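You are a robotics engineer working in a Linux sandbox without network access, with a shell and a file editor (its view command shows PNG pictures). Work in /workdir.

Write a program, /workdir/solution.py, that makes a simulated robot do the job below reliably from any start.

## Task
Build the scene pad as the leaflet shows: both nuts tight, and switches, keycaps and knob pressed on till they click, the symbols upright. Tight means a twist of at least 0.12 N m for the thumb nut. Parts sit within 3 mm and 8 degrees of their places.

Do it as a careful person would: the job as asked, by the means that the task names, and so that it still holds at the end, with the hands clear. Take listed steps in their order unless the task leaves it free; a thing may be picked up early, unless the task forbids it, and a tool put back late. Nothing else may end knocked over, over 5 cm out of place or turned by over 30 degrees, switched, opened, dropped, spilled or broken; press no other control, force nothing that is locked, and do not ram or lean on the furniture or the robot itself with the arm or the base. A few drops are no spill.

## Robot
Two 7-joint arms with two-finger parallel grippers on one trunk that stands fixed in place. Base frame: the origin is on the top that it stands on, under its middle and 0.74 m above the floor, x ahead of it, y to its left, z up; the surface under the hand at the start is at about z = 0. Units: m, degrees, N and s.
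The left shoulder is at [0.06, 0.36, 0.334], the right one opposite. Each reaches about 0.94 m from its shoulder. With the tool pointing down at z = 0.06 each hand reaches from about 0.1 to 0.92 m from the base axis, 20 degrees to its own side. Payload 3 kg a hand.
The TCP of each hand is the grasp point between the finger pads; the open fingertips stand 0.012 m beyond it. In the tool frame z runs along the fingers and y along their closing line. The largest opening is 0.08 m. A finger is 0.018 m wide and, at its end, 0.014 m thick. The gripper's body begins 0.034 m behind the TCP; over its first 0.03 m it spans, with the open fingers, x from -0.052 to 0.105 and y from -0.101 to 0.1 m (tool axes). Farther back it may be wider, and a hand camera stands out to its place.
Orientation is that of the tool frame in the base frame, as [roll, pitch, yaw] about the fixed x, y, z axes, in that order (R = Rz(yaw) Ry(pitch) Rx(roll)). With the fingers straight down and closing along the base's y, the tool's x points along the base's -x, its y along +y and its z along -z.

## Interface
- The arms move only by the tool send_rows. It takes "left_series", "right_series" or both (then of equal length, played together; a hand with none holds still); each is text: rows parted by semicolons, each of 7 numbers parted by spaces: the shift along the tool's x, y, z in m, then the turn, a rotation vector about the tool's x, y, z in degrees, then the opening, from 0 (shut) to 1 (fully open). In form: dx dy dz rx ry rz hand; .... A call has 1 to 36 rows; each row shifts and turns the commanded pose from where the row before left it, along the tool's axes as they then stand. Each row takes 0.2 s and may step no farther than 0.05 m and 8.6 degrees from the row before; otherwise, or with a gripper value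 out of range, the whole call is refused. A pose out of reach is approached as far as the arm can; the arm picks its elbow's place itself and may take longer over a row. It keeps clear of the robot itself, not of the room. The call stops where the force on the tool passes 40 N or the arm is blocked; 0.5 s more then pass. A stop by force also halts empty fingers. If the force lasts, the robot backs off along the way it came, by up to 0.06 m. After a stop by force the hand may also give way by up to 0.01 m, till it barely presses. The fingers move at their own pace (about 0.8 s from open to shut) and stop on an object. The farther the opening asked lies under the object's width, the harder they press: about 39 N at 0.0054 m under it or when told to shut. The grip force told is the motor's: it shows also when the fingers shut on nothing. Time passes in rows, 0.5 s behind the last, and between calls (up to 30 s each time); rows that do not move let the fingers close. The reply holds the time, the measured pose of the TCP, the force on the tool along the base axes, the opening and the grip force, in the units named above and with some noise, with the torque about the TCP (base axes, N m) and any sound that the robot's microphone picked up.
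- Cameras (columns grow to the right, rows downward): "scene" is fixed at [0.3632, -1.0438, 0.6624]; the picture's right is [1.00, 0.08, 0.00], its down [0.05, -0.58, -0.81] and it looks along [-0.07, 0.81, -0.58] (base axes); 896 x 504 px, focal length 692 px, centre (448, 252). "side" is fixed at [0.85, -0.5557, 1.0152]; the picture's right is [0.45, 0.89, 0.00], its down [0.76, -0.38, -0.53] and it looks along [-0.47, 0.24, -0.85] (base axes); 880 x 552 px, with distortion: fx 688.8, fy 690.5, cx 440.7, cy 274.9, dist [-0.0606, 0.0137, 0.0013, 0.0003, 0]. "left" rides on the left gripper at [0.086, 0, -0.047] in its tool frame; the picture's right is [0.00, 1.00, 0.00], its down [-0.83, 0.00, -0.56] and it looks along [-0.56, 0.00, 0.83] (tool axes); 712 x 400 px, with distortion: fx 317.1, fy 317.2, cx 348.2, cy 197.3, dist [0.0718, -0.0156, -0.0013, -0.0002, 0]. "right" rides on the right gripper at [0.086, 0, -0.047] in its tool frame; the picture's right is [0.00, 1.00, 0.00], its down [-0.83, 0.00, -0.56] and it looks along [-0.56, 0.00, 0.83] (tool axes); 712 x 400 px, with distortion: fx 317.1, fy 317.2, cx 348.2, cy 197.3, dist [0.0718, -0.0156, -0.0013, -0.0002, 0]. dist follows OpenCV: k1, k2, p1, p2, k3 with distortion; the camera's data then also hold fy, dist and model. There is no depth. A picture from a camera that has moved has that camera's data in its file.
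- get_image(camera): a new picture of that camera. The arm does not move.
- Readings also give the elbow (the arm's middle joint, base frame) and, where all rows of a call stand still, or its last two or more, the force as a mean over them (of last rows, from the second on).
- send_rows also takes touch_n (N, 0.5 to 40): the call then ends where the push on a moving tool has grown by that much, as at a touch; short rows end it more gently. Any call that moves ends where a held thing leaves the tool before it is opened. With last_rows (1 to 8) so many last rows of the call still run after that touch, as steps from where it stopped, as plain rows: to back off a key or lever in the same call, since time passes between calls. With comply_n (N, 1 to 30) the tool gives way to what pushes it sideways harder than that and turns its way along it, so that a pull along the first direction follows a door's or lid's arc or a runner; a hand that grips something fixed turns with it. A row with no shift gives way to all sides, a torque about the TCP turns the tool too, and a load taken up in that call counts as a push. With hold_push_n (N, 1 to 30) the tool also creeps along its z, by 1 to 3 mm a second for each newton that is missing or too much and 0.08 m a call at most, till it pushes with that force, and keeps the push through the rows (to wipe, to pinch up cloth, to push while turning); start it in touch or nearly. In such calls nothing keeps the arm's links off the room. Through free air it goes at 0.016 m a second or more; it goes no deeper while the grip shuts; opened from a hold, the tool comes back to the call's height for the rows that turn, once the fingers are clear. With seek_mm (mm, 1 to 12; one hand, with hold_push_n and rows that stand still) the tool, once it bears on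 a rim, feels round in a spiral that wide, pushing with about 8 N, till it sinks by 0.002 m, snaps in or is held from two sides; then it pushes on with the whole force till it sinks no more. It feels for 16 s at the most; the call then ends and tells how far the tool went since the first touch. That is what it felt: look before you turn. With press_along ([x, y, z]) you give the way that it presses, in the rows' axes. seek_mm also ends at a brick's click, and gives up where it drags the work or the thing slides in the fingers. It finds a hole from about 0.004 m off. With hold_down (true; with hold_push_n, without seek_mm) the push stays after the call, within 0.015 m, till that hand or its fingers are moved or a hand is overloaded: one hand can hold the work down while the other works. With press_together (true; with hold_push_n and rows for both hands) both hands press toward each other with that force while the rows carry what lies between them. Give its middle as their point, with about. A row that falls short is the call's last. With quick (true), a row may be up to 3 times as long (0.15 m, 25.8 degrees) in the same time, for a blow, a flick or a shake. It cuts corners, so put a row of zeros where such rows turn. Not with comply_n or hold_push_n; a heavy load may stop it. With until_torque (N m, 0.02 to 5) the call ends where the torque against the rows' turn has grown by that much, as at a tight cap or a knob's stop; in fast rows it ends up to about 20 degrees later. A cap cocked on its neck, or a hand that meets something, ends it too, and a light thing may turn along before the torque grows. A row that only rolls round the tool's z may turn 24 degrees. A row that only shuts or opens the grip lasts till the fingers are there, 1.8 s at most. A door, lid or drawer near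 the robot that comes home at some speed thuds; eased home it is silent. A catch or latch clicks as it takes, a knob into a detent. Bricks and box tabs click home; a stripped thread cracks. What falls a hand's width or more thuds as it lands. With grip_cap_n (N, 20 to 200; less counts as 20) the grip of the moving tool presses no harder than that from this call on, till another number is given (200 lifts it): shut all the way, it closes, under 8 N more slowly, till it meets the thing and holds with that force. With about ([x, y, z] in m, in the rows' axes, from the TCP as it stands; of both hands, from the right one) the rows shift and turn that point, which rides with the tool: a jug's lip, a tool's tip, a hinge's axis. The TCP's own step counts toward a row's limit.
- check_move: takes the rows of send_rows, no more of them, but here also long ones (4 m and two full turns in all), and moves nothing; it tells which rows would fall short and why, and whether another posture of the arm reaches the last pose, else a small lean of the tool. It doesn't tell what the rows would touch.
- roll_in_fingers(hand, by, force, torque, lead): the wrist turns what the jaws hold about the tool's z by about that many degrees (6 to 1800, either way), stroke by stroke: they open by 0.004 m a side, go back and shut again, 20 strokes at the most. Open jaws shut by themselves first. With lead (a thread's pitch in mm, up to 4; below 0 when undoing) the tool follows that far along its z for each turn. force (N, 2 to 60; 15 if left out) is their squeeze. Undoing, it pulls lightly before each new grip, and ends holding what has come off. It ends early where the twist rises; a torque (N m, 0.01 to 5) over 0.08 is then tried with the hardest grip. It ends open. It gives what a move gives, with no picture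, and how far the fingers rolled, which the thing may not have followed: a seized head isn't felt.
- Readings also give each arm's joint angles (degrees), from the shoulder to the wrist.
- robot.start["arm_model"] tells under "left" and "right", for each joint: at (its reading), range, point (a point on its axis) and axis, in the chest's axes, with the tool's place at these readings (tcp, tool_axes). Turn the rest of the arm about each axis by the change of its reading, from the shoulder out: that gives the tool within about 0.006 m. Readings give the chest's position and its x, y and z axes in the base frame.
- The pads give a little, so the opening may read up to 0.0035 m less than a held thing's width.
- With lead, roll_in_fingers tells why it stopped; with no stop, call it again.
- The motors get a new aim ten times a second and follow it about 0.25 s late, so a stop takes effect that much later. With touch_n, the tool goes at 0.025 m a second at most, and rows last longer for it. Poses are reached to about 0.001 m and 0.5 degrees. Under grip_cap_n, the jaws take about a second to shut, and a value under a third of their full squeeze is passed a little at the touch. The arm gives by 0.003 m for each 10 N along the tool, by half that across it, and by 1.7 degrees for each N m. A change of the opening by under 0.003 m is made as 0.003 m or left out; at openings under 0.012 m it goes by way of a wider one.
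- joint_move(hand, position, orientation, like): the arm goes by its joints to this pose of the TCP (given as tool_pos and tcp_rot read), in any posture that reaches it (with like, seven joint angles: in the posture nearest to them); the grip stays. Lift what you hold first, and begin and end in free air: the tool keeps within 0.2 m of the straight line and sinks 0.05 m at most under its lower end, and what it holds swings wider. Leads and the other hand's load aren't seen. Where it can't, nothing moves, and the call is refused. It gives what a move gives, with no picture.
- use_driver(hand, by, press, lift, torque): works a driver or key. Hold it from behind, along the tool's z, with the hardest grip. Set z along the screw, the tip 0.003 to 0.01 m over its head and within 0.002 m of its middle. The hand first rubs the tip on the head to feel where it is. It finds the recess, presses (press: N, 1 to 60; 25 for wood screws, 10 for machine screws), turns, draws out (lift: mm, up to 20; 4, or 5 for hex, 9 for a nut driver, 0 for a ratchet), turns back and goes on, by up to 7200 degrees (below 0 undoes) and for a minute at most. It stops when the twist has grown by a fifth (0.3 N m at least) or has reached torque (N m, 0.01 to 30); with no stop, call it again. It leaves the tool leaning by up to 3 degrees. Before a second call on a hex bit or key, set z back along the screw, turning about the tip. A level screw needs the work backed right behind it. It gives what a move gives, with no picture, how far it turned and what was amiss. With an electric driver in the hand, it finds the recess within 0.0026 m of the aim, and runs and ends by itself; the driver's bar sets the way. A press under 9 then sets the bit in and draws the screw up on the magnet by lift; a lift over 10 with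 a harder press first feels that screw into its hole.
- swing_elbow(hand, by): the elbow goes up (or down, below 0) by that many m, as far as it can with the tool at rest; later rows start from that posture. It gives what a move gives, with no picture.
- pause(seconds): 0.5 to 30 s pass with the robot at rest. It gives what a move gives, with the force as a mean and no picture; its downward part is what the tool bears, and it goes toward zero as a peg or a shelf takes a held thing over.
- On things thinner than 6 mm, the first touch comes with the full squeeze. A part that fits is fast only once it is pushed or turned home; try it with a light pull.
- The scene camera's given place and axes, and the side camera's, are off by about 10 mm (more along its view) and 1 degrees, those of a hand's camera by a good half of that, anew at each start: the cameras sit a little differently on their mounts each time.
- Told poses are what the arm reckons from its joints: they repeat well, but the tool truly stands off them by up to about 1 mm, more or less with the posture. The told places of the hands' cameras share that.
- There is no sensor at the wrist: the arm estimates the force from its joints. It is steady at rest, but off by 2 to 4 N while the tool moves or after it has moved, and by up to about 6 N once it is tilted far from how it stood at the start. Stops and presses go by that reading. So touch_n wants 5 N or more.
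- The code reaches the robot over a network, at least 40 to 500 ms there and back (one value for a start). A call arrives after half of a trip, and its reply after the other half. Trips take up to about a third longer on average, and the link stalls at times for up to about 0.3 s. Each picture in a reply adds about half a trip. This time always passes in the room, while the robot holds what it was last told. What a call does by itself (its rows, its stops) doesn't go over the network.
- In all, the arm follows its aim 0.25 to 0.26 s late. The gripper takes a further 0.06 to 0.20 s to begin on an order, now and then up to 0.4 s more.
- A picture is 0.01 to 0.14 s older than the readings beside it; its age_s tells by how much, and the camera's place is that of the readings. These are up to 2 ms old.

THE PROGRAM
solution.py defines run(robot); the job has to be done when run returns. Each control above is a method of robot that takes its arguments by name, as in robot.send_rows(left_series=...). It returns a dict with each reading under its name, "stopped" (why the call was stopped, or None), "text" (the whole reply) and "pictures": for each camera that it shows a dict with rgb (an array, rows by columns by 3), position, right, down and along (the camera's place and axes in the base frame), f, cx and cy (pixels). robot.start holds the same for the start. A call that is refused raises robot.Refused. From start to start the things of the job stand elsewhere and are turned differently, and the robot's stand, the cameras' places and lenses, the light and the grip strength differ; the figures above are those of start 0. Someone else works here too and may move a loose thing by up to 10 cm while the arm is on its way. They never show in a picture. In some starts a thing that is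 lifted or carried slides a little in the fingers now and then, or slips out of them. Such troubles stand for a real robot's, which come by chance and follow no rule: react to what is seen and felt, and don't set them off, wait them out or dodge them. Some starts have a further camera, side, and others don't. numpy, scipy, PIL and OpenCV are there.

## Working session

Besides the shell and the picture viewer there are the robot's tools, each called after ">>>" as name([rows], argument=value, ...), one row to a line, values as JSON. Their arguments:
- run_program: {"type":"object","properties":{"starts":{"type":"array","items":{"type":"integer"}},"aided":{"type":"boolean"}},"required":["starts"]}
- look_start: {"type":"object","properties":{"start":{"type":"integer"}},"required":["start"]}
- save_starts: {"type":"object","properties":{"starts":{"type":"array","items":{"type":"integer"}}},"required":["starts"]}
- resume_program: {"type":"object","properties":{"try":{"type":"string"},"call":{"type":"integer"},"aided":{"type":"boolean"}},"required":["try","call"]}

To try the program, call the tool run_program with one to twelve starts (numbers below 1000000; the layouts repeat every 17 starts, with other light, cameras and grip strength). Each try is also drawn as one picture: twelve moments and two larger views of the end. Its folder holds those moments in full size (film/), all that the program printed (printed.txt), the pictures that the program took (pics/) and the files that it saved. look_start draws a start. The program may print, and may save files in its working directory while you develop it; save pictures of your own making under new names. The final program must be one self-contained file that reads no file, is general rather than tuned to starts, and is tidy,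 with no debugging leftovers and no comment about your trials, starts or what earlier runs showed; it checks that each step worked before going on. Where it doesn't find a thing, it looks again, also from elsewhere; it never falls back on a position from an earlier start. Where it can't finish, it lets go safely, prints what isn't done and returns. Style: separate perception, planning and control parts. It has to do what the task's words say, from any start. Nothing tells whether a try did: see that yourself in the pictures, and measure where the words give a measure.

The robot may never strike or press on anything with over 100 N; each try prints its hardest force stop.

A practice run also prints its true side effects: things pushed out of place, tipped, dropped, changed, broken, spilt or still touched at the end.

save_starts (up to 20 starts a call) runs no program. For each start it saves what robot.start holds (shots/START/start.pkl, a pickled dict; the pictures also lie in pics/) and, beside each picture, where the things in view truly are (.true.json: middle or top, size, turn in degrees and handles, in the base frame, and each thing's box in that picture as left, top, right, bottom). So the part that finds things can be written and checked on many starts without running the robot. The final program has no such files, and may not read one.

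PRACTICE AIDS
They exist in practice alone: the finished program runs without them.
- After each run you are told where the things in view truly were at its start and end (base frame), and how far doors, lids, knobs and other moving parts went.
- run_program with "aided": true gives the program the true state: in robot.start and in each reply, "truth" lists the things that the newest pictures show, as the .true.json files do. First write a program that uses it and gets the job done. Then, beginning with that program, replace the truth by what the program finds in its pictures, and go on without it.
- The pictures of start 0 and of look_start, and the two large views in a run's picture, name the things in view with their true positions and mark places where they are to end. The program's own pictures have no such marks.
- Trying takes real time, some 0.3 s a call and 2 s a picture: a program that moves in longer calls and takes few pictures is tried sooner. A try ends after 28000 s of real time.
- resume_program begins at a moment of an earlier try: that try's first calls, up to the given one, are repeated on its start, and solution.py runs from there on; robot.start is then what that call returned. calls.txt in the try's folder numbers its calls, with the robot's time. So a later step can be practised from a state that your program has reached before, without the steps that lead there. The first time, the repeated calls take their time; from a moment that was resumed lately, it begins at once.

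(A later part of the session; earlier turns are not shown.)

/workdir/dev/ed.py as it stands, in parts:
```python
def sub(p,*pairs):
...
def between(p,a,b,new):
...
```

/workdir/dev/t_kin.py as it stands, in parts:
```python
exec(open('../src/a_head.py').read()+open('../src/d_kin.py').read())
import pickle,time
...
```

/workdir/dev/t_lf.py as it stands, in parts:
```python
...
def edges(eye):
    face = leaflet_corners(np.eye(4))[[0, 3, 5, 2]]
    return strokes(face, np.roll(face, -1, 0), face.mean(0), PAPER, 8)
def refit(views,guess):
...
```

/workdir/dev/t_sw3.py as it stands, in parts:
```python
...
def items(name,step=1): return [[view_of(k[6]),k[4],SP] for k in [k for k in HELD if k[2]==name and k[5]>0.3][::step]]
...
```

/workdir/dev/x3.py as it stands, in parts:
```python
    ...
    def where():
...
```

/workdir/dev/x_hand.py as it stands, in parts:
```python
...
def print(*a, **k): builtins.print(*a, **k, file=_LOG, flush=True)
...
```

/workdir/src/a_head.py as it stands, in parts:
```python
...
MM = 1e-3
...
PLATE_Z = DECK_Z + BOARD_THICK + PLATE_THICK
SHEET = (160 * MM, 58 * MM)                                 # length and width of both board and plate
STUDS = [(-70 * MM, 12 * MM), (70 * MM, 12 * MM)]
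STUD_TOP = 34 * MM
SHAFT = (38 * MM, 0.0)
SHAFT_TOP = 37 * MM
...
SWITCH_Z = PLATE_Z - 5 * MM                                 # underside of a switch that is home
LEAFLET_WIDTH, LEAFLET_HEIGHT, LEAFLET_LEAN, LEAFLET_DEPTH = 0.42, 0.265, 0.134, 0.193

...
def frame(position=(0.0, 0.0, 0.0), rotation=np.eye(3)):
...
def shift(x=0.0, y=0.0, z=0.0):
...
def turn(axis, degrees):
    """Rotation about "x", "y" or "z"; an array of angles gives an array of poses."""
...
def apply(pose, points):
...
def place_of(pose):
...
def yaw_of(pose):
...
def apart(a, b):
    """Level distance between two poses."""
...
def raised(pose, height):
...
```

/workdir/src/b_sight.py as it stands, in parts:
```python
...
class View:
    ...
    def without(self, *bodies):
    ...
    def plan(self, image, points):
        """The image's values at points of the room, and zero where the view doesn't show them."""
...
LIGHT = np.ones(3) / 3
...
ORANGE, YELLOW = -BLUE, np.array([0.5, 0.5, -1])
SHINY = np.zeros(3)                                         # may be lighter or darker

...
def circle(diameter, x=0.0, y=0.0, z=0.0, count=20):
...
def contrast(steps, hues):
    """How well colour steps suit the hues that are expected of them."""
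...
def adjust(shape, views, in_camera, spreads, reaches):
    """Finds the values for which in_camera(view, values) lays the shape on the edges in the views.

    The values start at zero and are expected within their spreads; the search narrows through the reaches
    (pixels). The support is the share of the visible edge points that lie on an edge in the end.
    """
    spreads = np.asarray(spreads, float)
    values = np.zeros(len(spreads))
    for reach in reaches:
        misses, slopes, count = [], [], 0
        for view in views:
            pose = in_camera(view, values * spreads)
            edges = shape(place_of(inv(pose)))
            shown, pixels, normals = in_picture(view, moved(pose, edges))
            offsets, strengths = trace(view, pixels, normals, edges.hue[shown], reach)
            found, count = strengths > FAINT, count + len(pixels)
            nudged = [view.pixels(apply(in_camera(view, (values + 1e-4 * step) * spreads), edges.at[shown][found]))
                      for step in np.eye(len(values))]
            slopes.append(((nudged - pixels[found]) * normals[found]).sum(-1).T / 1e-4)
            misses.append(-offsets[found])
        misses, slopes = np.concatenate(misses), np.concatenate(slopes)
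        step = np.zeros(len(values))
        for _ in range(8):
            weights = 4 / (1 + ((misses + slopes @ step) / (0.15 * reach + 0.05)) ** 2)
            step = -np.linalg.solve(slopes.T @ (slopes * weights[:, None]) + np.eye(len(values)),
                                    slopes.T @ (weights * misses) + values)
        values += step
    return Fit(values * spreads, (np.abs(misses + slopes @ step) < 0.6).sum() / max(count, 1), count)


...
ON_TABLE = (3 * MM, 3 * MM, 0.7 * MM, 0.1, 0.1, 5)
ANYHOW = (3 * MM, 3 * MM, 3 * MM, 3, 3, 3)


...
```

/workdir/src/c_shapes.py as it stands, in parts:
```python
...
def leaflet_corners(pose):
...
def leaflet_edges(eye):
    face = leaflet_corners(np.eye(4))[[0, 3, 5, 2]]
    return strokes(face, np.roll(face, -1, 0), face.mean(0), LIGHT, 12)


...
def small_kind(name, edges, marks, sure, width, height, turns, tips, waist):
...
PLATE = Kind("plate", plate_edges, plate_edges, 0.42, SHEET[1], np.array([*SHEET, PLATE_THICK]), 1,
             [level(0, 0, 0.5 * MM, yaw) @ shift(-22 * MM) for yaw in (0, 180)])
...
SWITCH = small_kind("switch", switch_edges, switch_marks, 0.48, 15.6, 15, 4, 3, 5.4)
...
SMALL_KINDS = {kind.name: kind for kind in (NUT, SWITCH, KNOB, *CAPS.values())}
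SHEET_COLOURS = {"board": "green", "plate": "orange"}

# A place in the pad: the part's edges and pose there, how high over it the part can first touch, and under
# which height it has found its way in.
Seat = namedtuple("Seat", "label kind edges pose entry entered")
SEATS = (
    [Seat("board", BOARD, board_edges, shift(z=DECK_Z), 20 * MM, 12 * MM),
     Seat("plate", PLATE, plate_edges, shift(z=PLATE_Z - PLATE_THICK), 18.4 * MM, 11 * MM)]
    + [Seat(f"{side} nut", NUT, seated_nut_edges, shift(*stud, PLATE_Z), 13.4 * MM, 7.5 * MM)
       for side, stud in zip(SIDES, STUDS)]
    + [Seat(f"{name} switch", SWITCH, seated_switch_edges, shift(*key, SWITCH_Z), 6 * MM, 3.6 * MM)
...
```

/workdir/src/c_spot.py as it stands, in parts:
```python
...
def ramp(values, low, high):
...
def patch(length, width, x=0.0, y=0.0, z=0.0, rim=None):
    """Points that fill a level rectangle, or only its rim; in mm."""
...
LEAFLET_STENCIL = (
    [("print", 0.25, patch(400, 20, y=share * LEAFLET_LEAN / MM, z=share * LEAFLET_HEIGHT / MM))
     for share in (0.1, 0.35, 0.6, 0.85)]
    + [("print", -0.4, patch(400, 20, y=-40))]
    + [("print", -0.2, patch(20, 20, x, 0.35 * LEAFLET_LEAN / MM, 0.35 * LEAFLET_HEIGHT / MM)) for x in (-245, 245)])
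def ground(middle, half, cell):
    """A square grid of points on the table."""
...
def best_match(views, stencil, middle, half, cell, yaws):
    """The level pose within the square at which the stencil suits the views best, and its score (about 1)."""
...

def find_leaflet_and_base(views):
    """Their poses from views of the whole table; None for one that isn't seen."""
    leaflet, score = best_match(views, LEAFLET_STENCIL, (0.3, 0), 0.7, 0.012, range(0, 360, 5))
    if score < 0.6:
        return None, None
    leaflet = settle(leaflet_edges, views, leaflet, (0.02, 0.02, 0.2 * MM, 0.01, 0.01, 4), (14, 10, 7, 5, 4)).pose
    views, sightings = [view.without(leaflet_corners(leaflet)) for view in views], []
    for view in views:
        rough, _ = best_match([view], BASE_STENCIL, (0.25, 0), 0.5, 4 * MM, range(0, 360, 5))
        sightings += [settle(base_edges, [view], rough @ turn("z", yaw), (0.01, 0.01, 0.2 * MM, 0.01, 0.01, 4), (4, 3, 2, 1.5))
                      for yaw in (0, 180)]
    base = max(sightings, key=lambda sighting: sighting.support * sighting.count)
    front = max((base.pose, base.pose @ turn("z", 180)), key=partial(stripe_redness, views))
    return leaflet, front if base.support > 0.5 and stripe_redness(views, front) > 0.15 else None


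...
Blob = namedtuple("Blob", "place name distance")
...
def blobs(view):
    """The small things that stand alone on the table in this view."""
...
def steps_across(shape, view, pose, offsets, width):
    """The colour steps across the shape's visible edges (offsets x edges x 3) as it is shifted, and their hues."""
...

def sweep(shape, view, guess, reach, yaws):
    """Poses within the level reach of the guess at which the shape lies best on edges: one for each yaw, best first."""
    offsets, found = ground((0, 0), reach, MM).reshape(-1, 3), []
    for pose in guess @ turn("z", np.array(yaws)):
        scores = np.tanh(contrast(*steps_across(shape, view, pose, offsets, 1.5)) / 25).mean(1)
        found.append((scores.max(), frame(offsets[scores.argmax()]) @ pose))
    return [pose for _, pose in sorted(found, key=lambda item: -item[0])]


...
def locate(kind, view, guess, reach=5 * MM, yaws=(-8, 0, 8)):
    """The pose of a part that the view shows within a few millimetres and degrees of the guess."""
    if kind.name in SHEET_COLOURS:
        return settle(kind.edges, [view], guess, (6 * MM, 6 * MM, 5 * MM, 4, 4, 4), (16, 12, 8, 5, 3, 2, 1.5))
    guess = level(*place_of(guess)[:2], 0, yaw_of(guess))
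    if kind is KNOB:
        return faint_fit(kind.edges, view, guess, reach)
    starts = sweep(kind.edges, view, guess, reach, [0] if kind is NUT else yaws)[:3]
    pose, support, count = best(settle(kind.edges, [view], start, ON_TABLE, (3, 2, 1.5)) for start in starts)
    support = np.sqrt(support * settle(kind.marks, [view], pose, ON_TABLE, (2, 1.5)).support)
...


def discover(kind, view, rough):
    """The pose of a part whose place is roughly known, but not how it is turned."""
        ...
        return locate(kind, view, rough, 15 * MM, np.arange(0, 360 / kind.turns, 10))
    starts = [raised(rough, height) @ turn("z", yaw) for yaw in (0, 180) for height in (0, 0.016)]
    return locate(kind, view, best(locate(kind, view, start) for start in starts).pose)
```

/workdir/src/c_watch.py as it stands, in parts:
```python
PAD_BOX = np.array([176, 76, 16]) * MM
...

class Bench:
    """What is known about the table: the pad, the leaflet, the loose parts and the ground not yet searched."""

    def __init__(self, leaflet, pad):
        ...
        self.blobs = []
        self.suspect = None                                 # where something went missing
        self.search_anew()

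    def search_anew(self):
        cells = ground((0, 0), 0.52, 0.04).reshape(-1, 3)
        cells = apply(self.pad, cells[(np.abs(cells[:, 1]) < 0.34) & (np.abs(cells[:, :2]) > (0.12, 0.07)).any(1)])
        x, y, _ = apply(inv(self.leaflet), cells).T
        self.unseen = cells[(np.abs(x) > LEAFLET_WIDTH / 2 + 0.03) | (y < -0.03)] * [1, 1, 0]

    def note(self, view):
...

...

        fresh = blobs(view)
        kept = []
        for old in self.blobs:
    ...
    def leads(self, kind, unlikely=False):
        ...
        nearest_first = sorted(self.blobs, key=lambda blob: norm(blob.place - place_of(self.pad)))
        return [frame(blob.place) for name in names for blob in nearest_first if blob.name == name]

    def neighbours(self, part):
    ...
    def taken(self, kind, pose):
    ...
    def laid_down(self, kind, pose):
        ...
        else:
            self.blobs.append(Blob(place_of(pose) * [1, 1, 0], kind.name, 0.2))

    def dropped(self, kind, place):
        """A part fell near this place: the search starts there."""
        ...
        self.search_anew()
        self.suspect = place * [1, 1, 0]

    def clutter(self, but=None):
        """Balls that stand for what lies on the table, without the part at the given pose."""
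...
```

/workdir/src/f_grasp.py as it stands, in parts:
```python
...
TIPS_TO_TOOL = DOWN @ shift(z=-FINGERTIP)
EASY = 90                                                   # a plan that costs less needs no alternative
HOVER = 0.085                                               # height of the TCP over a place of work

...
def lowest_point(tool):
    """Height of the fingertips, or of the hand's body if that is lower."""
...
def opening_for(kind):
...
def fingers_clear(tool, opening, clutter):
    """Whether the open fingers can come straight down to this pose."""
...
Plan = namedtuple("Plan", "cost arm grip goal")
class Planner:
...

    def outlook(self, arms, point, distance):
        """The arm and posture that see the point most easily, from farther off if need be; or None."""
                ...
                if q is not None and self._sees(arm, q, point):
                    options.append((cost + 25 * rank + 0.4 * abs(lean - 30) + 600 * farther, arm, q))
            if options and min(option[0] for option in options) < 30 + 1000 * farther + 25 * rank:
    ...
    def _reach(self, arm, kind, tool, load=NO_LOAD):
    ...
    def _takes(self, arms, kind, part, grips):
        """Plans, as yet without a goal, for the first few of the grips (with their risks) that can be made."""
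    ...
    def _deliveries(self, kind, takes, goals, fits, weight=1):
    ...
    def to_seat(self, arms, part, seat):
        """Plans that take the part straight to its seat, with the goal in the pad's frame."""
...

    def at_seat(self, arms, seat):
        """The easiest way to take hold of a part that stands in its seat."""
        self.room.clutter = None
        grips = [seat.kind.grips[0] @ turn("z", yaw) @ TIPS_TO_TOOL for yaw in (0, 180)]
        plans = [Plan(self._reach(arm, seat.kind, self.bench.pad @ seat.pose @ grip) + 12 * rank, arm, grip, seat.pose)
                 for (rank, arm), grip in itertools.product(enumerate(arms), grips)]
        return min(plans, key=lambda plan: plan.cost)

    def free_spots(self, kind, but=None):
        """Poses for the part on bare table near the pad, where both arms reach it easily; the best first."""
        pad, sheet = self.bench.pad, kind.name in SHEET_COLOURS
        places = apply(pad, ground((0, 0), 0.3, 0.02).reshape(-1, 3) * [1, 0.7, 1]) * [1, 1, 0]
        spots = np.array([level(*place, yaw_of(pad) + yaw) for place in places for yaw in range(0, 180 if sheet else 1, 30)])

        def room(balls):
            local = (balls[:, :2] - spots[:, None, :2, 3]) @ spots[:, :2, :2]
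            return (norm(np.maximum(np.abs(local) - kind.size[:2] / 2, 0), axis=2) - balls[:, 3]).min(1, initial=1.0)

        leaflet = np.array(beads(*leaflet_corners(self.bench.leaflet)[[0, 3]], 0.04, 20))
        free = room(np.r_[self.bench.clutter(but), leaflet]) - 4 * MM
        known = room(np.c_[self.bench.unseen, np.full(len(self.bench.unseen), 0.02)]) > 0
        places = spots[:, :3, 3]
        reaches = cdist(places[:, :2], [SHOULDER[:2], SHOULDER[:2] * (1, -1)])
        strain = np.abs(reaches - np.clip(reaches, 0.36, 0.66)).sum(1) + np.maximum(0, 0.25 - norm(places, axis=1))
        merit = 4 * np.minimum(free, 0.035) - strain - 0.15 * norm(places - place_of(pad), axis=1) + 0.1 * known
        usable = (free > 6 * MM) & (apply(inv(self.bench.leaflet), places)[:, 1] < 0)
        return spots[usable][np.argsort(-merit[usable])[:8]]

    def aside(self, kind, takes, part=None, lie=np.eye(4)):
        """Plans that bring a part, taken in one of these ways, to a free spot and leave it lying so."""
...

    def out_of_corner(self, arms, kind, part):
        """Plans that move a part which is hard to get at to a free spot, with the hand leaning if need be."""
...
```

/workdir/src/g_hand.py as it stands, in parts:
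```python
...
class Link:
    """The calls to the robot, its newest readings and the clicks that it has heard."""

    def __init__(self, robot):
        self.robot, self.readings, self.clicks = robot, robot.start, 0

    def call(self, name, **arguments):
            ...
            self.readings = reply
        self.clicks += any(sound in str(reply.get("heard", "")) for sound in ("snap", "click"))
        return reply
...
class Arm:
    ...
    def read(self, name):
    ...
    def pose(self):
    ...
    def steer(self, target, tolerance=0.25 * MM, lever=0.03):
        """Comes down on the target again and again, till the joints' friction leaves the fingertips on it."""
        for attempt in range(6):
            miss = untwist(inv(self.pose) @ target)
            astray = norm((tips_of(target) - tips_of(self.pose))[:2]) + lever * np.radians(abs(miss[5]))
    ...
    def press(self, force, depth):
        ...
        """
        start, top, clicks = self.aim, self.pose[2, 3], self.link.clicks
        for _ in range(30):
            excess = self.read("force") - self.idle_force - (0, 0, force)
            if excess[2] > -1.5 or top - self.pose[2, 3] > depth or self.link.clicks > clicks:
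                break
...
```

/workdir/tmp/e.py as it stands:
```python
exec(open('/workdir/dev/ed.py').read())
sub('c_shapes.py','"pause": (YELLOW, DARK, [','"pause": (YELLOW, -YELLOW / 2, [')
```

```bash
cd /workdir; python - <<'EOF'
import glob,re,collections
D=collections.defaultdict(list)
for f in sorted(glob.glob('/workdir/runs/04[134]*/log.txt')):
    lab=None; prev=[0,0]
    for l in open(f):
        m=re.match(r'> mount \(([^)]*)\)',l)
        if m: lab=m.group(1).split()[-1]
        m=re.search(r' F \[([^\]]*)\]',l)
        if m:
            fz=float(m.group(1).split(',')[2])
            if 'snap' in l: D[lab].append(round(max(prev[-1],fz)))
            prev.append(fz)
for k,v in D.items(): print(k,len(v),sorted(v)[::max(1,len(v)//15)],sorted(v)[-6:])
EOF
cat src/d_kin.py | sed -n 1,45p
```

```text
switch 107 [9, 12, 13, 14, 16, 17, 18, 18, 19, 20, 21, 22, 23, 24, 26, 28] [26, 27, 27, 28, 28, 36]
cap 90 [6, 10, 12, 14, 16, 18, 18, 19, 19, 20, 21, 21, 22, 23, 24] [24, 25, 25, 25, 26, 30]
knob 17 [14, 14, 14, 15, 15, 17, 17, 18, 19, 21, 21, 23, 24, 26, 26, 27, 27] [23, 24, 26, 26, 27, 27]


# ======================================================================================================
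# Planning: the arms' kinematics and the room around them
# ======================================================================================================

def beads(start, end, radius, count):
    return [(*point, radius) for point in np.linspace(start, end, count)]


SHOULDER = np.array([0.06, -0.36, 0.334])                   # of the right arm; the left is its mirror image
UPPER_ARM, FOREARM = np.array([0.0825, 0, 0.316]), np.array([-0.0825, 0, 0.384])
WRIST_OFFSET, WRIST_TO_TCP = 0.088, 0.207
MIRROR = np.diag([1.0, -1, 1, 1])

# Balls (x, y, z, radius) that fill each link, in the frame of the joint that moves it.
LINK_BALLS = [np.array(balls) for balls in (
    beads((0, 0, -0.19), (0, 0, -0.13), 0.056, 3) + beads((0, -0.02, -0.09), (0, -0.07, 0), 0.057, 3),
    beads((0, 0, 0), (0, 0.07, 0), 0.057, 3) + beads((0, 0.03, 0.07), (0, 0, 0.18), 0.057, 3),
    beads((0, 0, 0.22), (0.0825, 0.055, 0.316), 0.056, 4),
    beads((0, 0, 0), (0, -0.055, 0), 0.055, 2) + beads((-0.04, -0.03, 0.05), (-0.0825, 0, 0.11), 0.056, 2),
    beads((0, 0, -0.24), (0, 0.015, -0.19), 0.055, 2) + beads((0, 0.055, -0.15), (0, 0.09, -0.06), 0.032, 4)
    + [(0, 0.08, 0, 0.05), (0, 0.045, 0, 0.05)],
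    [(0, 0, 0, 0.048), (-0.044, 0, -0.005, 0.045)] + beads((-0.088, 0, -0.035), (-0.088, 0, 0.03), 0.046, 3),
)]
HAND_BALLS = np.array(
    beads((0, -0.08, -0.055), (0, 0.08, -0.055), 0.025, 7) + beads((0, -0.075, -0.08), (0, 0.075, -0.08), 0.028, 6)
    + beads((0, -0.075, -0.125), (0, 0.075, -0.125), 0.022, 2) + beads((0, 0, -0.115), (0, 0, -0.15), 0.045, 2)
    + beads((-0.046, -0.012, -0.051), (-0.046, 0.012, -0.051), 0.008, 2) + [(-0.034, 0, -0.066, 0.019)]
    + beads((0.094, -0.009, -0.062), (0.094, 0.009, -0.062), 0.012, 2) + [(0.06, 0, -0.08, 0.012), (0.09, 0, -0.072, 0.015)]
    + beads((0, -0.025, -0.022), (0, 0.025, -0.022), 0.014, 3) + beads((0, -0.018, 0), (0, 0.018, 0), 0.012, 3))
FINGER_BALLS = 6                                            # the last of the hand's
FOOT_BALLS = np.array(
    beads((0, 0, 0.005), (0, 0, 0.089), 0.0688, 4) + [(0, 0, 0.134, 0.0665)] + beads((-0.054, 0, 0.081), (-0.069, 0, 0.049), 0.064, 2)
    + beads((-0.003, -0.0685, 0), (-0.135, -0.046, 0), 0.0143, 8) + beads((-0.003, 0.0685, 0), (-0.135, 0.046, 0), 0.0143, 8)
) + [*SHOULDER[:2], 0, 0]
MAST_BALLS = np.array(
    beads((0, 0, 0.005), (0, 0, 0.04), 0.052, 2) + beads((0.04, 0, 0.085), (-0.11, 0, 0.085), 0.032, 6)
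    + beads((-0.005, 0, 0.11), (-0.17, 0, 0.85), 0.027, 22) + [(-0.17, 0, 0.85, 0.15)])
NO_LOAD = np.zeros((0, 4))
PERCH = np.array([47.0, -20, 0, 70, 0, 152, 0])             # high over the shoulder; the camera overlooks the table
FIRST_BALL = np.cumsum([0] + [len(balls) for balls in LINK_BALLS + [HAND_BALLS]])


class Chain:
```

```bash
cd /workdir; cp -r src tmp/src_044; cat > tmp/e1.py <<'EOF'
exec(open('/workdir/dev/ed.py').read())
sub('a_head.py', '0.42, 0.265, 0.134, 0.193', '0.42, 0.265, 0.13, 0.193')
sub('b_sight.py', 'SHINY = np.zeros(3) ', 'PAPER = np.array([2, 0.6, -1.8])                            # against the table\nSHINY = np.zeros(3) ',
    'ANYHOW = (3 * MM, 3 * MM, 3 * MM, 3, 3, 3)\n', '')
sub('c_shapes.py', 'face.mean(0), LIGHT, 12)', 'face.mean(0), PAPER, 8)',
    '''SHEET_COLOURS = {"board": "green", "plate": "orange"}
''', '''SHEET_COLOURS = {"board": "green", "plate": "orange"}


def lump_of(kind):
    """Stands for a small part that may lie in any way, so that it has no edges to be known by."""
    return small_kind(kind.name, None, None, 0, 26, 16, 12, 0.7, 5)

''')
between('c_spot.py', 'def find_leaflet_and_base', '    for view in views:\n        rough', '''def fit_leaflet(views, guess):
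    return sweep(leaflet_edges, views, guess, 0.045, range(-14, 15), 2.5 * MM)[0]


def find_leaflet_and_base(views):
    """Their poses from views of the whole table; None for one that isn't seen."""
    leaflet, score = best_match(views, LEAFLET_STENCIL, (0.3, 0), 0.7, 0.012, range(0, 360, 5))
    if score < 0.6:
        return None, None
    leaflet = fit_leaflet(views, leaflet)
    views, sightings = [view.without(leaflet_corners(leaflet)) for view in views], []
''')
sub('c_spot.py', 'def sweep(shape, view, guess, reach, yaws):', 'def sweep(shape, views, guess, reach, yaws, cell=MM):',
    'ground((0, 0), reach, MM).reshape(-1, 3), []', 'ground((0, 0), reach, cell).reshape(-1, 3), []',
    '''        scores = np.tanh(contrast(*steps_across(shape, view, pose, offsets, 1.5)) / 25).mean(1)
''', '''        contrasts = np.hstack([contrast(*steps_across(shape, view, pose, offsets, 1.5)) for view in views])
        scores = np.tanh(contrasts / 25).mean(1)
''', 'sweep(kind.edges, view, guess', 'sweep(kind.edges, [view], guess',
    'for height in (0, 0.016)]', 'for height in (0, 0.014, 0.028)]')

sub('c_watch.py', '''

class Bench:''', '''Portrait = namedtuple("Portrait", "arm view pad")            # a view of the pad from above, and the pad's pose in it


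class Bench:''',
'''        self.suspect = None                                 # where something went missing
''', '''        self.mishaps = []                                   # kinds' names, with places where such a part fell or was missed
        self.suspect = None                                 # the newest of these places, till a part is taken again
''',
'''        cells = apply(self.pad, cells[(np.abs(cells[:, 1]) < 0.34) & (np.abs(cells[:, :2]) > (0.12, 0.07)).any(1)])
        x, y, _ = apply(inv(self.leaflet), cells).T
        self.unseen = cells[(np.abs(x) > LEAFLET_WIDTH / 2 + 0.03) | (y < -0.03)] * [1, 1, 0]
''', '''        cells = apply(self.pad, cells[(np.abs(cells[:, :2]) > (0.12, 0.07)).any(1)]) * [1, 1, 0]
        self.unseen = cells[self.in_the_open(cells, 0.025)]

    def in_the_open(self, places, margin):
        """Whether the places are on the table round the pad, and neither under nor behind the leaflet."""
        x, y, _ = apply(inv(self.leaflet), places).T
        near = (np.abs(apply(inv(self.pad), places)[..., :2]) < np.array([0.56, 0.38]) - 1.6 * margin).all(-1)
        return near & ((np.abs(x) > LEAFLET_WIDTH / 2 + margin) | (y < -margin))
''',
'fresh = blobs(view)\n', 'fresh = [blob for blob in blobs(view) if self.in_the_open(blob.place, 0)]\n',
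'''        return [frame(blob.place) for name in names for blob in nearest_first if blob.name == name]
''', '''        places = [blob.place for name in names for blob in nearest_first if blob.name == name]
        if unlikely:                                        # a part that has fallen against something makes no blob
            places += [place + step for place in self.mishaps_of(kind)[-2:] for step in (np.zeros(3), *circle(48, count=6))]
        return [frame(place) for place in places]

    def mishaps_of(self, kind):
        return [place for name, place in self.mishaps if name == kind.name]

    def upset(self, kind):
        """Blobs that may be a part of this kind which has tipped over, the likeliest first."""
        def doubt(blob):
            return min((norm(blob.place - place) for place in self.mishaps_of(kind)), default=0.1) - 0.1 * (blob.name == kind.name)

        return sorted((blob for blob in self.blobs if doubt(blob) < 0.1), key=doubt)
''',
'''        else:
            self.blobs.append(Blob(place_of(pose) * [1, 1, 0], kind.name, 0.2))
''', '''        else:
            self.blobs.append(Blob(apply(pose, (0, 0, 8 * MM)) * [1, 1, 0], kind.name, 0.2))
        if kind.marks is None:
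            self.mishaps.append((kind.name, self.blobs[-1].place))
''',
'''        self.suspect = place * [1, 1, 0]
''', '''        self.suspect = place * [1, 1, 0]
        self.mishaps.append((kind.name, self.suspect))
''')
open('/workdir/src/c_watch.py','a').write('''
    def relief(self, points):
        """Heights of the pad, as far as it is built, at points of its frame."""
        boxes = [((0, 0), PAD_BOX[:2], 9 * MM), ((0, 0), SHEET, PLATE_Z)]
        boxes += [(pin, 6 * MM, top) for pin, top in zip(STUDS + [SHAFT], (STUD_TOP, STUD_TOP, SHAFT_TOP))]
        for seat in self.mounted[2:]:
            top = seat.pose[2, 3] + seat.kind.size[2]
            boxes += [(seat.pose[:2, 3], seat.kind.width, top - 3.5 * MM * (seat.kind is SWITCH)), (seat.pose[:2, 3], 5 * MM, top)]
        return np.max([top * (np.abs(points[..., :2] - middle) < np.divide(size, 2)).all(-1) for middle, size, top in boxes], 0)

    def stray(self, portrait, view):
        """Points of the pad's frame that fill a thing which has come to lie on or at the pad since the portrait; or None."""
        grid = ground((0, 0), 0.12, MM)[55:-55] + (0, 0, 0.025)
        (old, was_shown), (new, shown) = (
            [own.plan(image, apply(pad, grid)) for image in (cv2.GaussianBlur(own.tints, (0, 0), 0.8), np.ones(own.hidden.shape))]
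            for own, pad in ((portrait.view, portrait.pad), (view, self.pad)))
        weights, leeway = np.float32([0.6, 1, 0.7]), np.ones((3, 3))
        change = norm((new - np.clip(new, cv2.erode(old, leeway), cv2.dilate(old, leeway))) * weights, axis=2)
        change = np.where(self.relief(grid) > 0, change, np.minimum(change, 1.3 * norm(new * weights, axis=2)))
        odd = ramp(change, 0.1, 0.22) * (was_shown * shown > 0)
        lumps = cv2.GaussianBlur(odd, (0, 0), 5)
        if lumps.max() < 0.25:
            return None
        points = grid[(odd > 0.5) & (norm(grid - grid.reshape(-1, 3)[lumps.argmax()], axis=2) < 0.016)]
        rays = points - place_of(inv(self.pad) @ view.camera)
        layers = [points + rays * (z - 0.025) / rays[:, 2:] for z in np.arange(0.046, 0.005, -0.002)]
        return next(layer for layer in layers if layer[0, 2] < np.percentile(self.relief(layer), 70) + 7 * MM)
''')

sub('f_grasp.py', 'def outlook(self, arms, point, distance):', 'def outlook(self, arms, point, distance, liked_lean):',
    '0.4 * abs(lean - 30)', '(0.4 if liked_lean else 2) * abs(lean - (liked_lean or 5))')
between('f_grasp.py', '    def at_seat', '    def free_spots', '''    def at_seat(self, arms, seat):
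        """The arm, and its posture, from which the fingers come down on the seat most easily."""
        self.room.clutter = None
        tools = [self.bench.pad @ raised(seat.pose, seat.kind.size[2]) @ turn("z", yaw) @ TIPS_TO_TOOL for yaw in (0, 180)]
        return min(itertools.product(arms, tools), key=lambda pair: self._reach(pair[0], None, pair[1]))

    def off_pad(self, arms, stray):
        """Plans to take, from above, the thing that fills these points of the pad; each with the fingers' opening.

        The fingers are to get as low as the parts round it allow, with some room to both sides of it.
        """
        swept = patch(90, 20)[:, [1, 0, 2]]
        swept = swept[np.abs(swept[:, 1]) > 5 * MM]
        options = []
        for yaw, margin, offset in itertools.product(range(0, 180, 15), (14, 9, 4), (0, -4, 4)):
            low, high = np.percentile(apply(turn("z", -yaw), stray)[:, :2], (2, 98), axis=0)
            width = np.clip(high[1] - low[1], 0.016, 0.028)
            tips, opening = turn("z", yaw) @ shift(*(low + high) / 2 + (offset * MM, 0)), width + margin * MM
            flare = 3 * np.maximum(np.abs(swept[:, 1]) - opening / 2 - 0.015, 0)
            floor = (self.bench.relief(apply(tips, swept)) - flare).max()
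            options.append(((2 * floor + width) / MM - 0.5 * margin + abs(offset), raised(tips, floor + MM), opening))
        self.room.clutter = None
        plans = []
        for (cost, tips, opening), arm, yaw in itertools.product(sorted(options, key=lambda option: option[0])[:12], arms, (0, 180)):
            grip = tips @ turn("z", yaw) @ TIPS_TO_TOOL
            plans.append((Plan(cost + 0.1 * self._reach(arm, None, self.bench.pad @ grip), arm, grip, None), opening))
        return sorted((pair for pair in plans if np.isfinite(pair[0].cost)), key=lambda pair: pair[0].cost)

''')
between('f_grasp.py', '        return spots[usable]', '    def out_of_corner', '''        chosen = []
        for spot in spots[usable][np.argsort(-merit[usable])]:
            if len(chosen) < 24 and all(apart(spot, other) > 0.03 or yaw_of(spot) != yaw_of(other) for other in chosen):
                chosen.append(spot)
        return chosen

    def aside(self, kind, takes, part=None, lie=np.eye(4)):
        """Plans that bring a part, taken in one of these ways, to a free spot and leave it lying so.

        For a sheet, a spot is preferred from which it can go straight to its seat.
        """
        clutter, sheet, makeshift = self.bench.clutter(but=part), kind.name in SHEET_COLOURS, []
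        for spot in self.free_spots(kind, part) if takes else []:
            self.room.clutter = clutter
            goals = [spot @ turn("z", yaw) @ lie for yaw in range(0, 360, 180 if sheet else 90)]
            plans = self._deliveries(kind, takes, goals, lambda tool: fingers_clear(tool, opening_for(kind), clutter))
            if plans and (not sheet or self.to_seat(self.room.arms, plans[0].goal, SEATS[kind is PLATE])):
                return plans
            makeshift = makeshift or plans
        return makeshift

    def rolls(self, arms, kind, part):
        """Plans that lay a small part on its next side, rolling it toward its x."""
        tools = turn("y", -33) @ TIPS_TO_TOOL, turn("z", 180) @ turn("y", 50) @ TIPS_TO_TOOL
        grips = [(0, shift(2 * MM, 0, 0.7 * MM - lowest_point(tool)) @ tool) for tool in tools]
        return self.aside(kind, self._takes(arms, kind, part, grips), part, ROLL)

''')
sub('f_grasp.py', '''HOVER = 0.085 ''', '''ROLL = shift(z=8 * MM) @ turn("y", 83) @ shift(z=-8 * MM)   # as far as the hand can lean between taking and laying down
HOVER = 0.085 ''')

sub('g_hand.py', 'its newest readings and the clicks that it has heard."""', 'its newest readings, and whether a click was heard since a part was last taken."""',
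    'self.robot, self.readings, self.clicks = robot, robot.start, 0', 'self.robot, self.readings, self.clicked = robot, robot.start, False',
    'self.clicks += any(', 'self.clicked |= any(',
    'start, top, clicks = self.aim, self.pose[2, 3], self.link.clicks', 'start, top = self.aim, self.pose[2, 3]',
    'or self.link.clicks > clicks:', 'or self.link.clicked:',
    'for attempt in range(6):\n            miss', 'for attempt in range(12):\n            miss')
EOF
python tmp/e1.py; grep -n "ANYHOW" src/*.py
```

```text
(no output)
```

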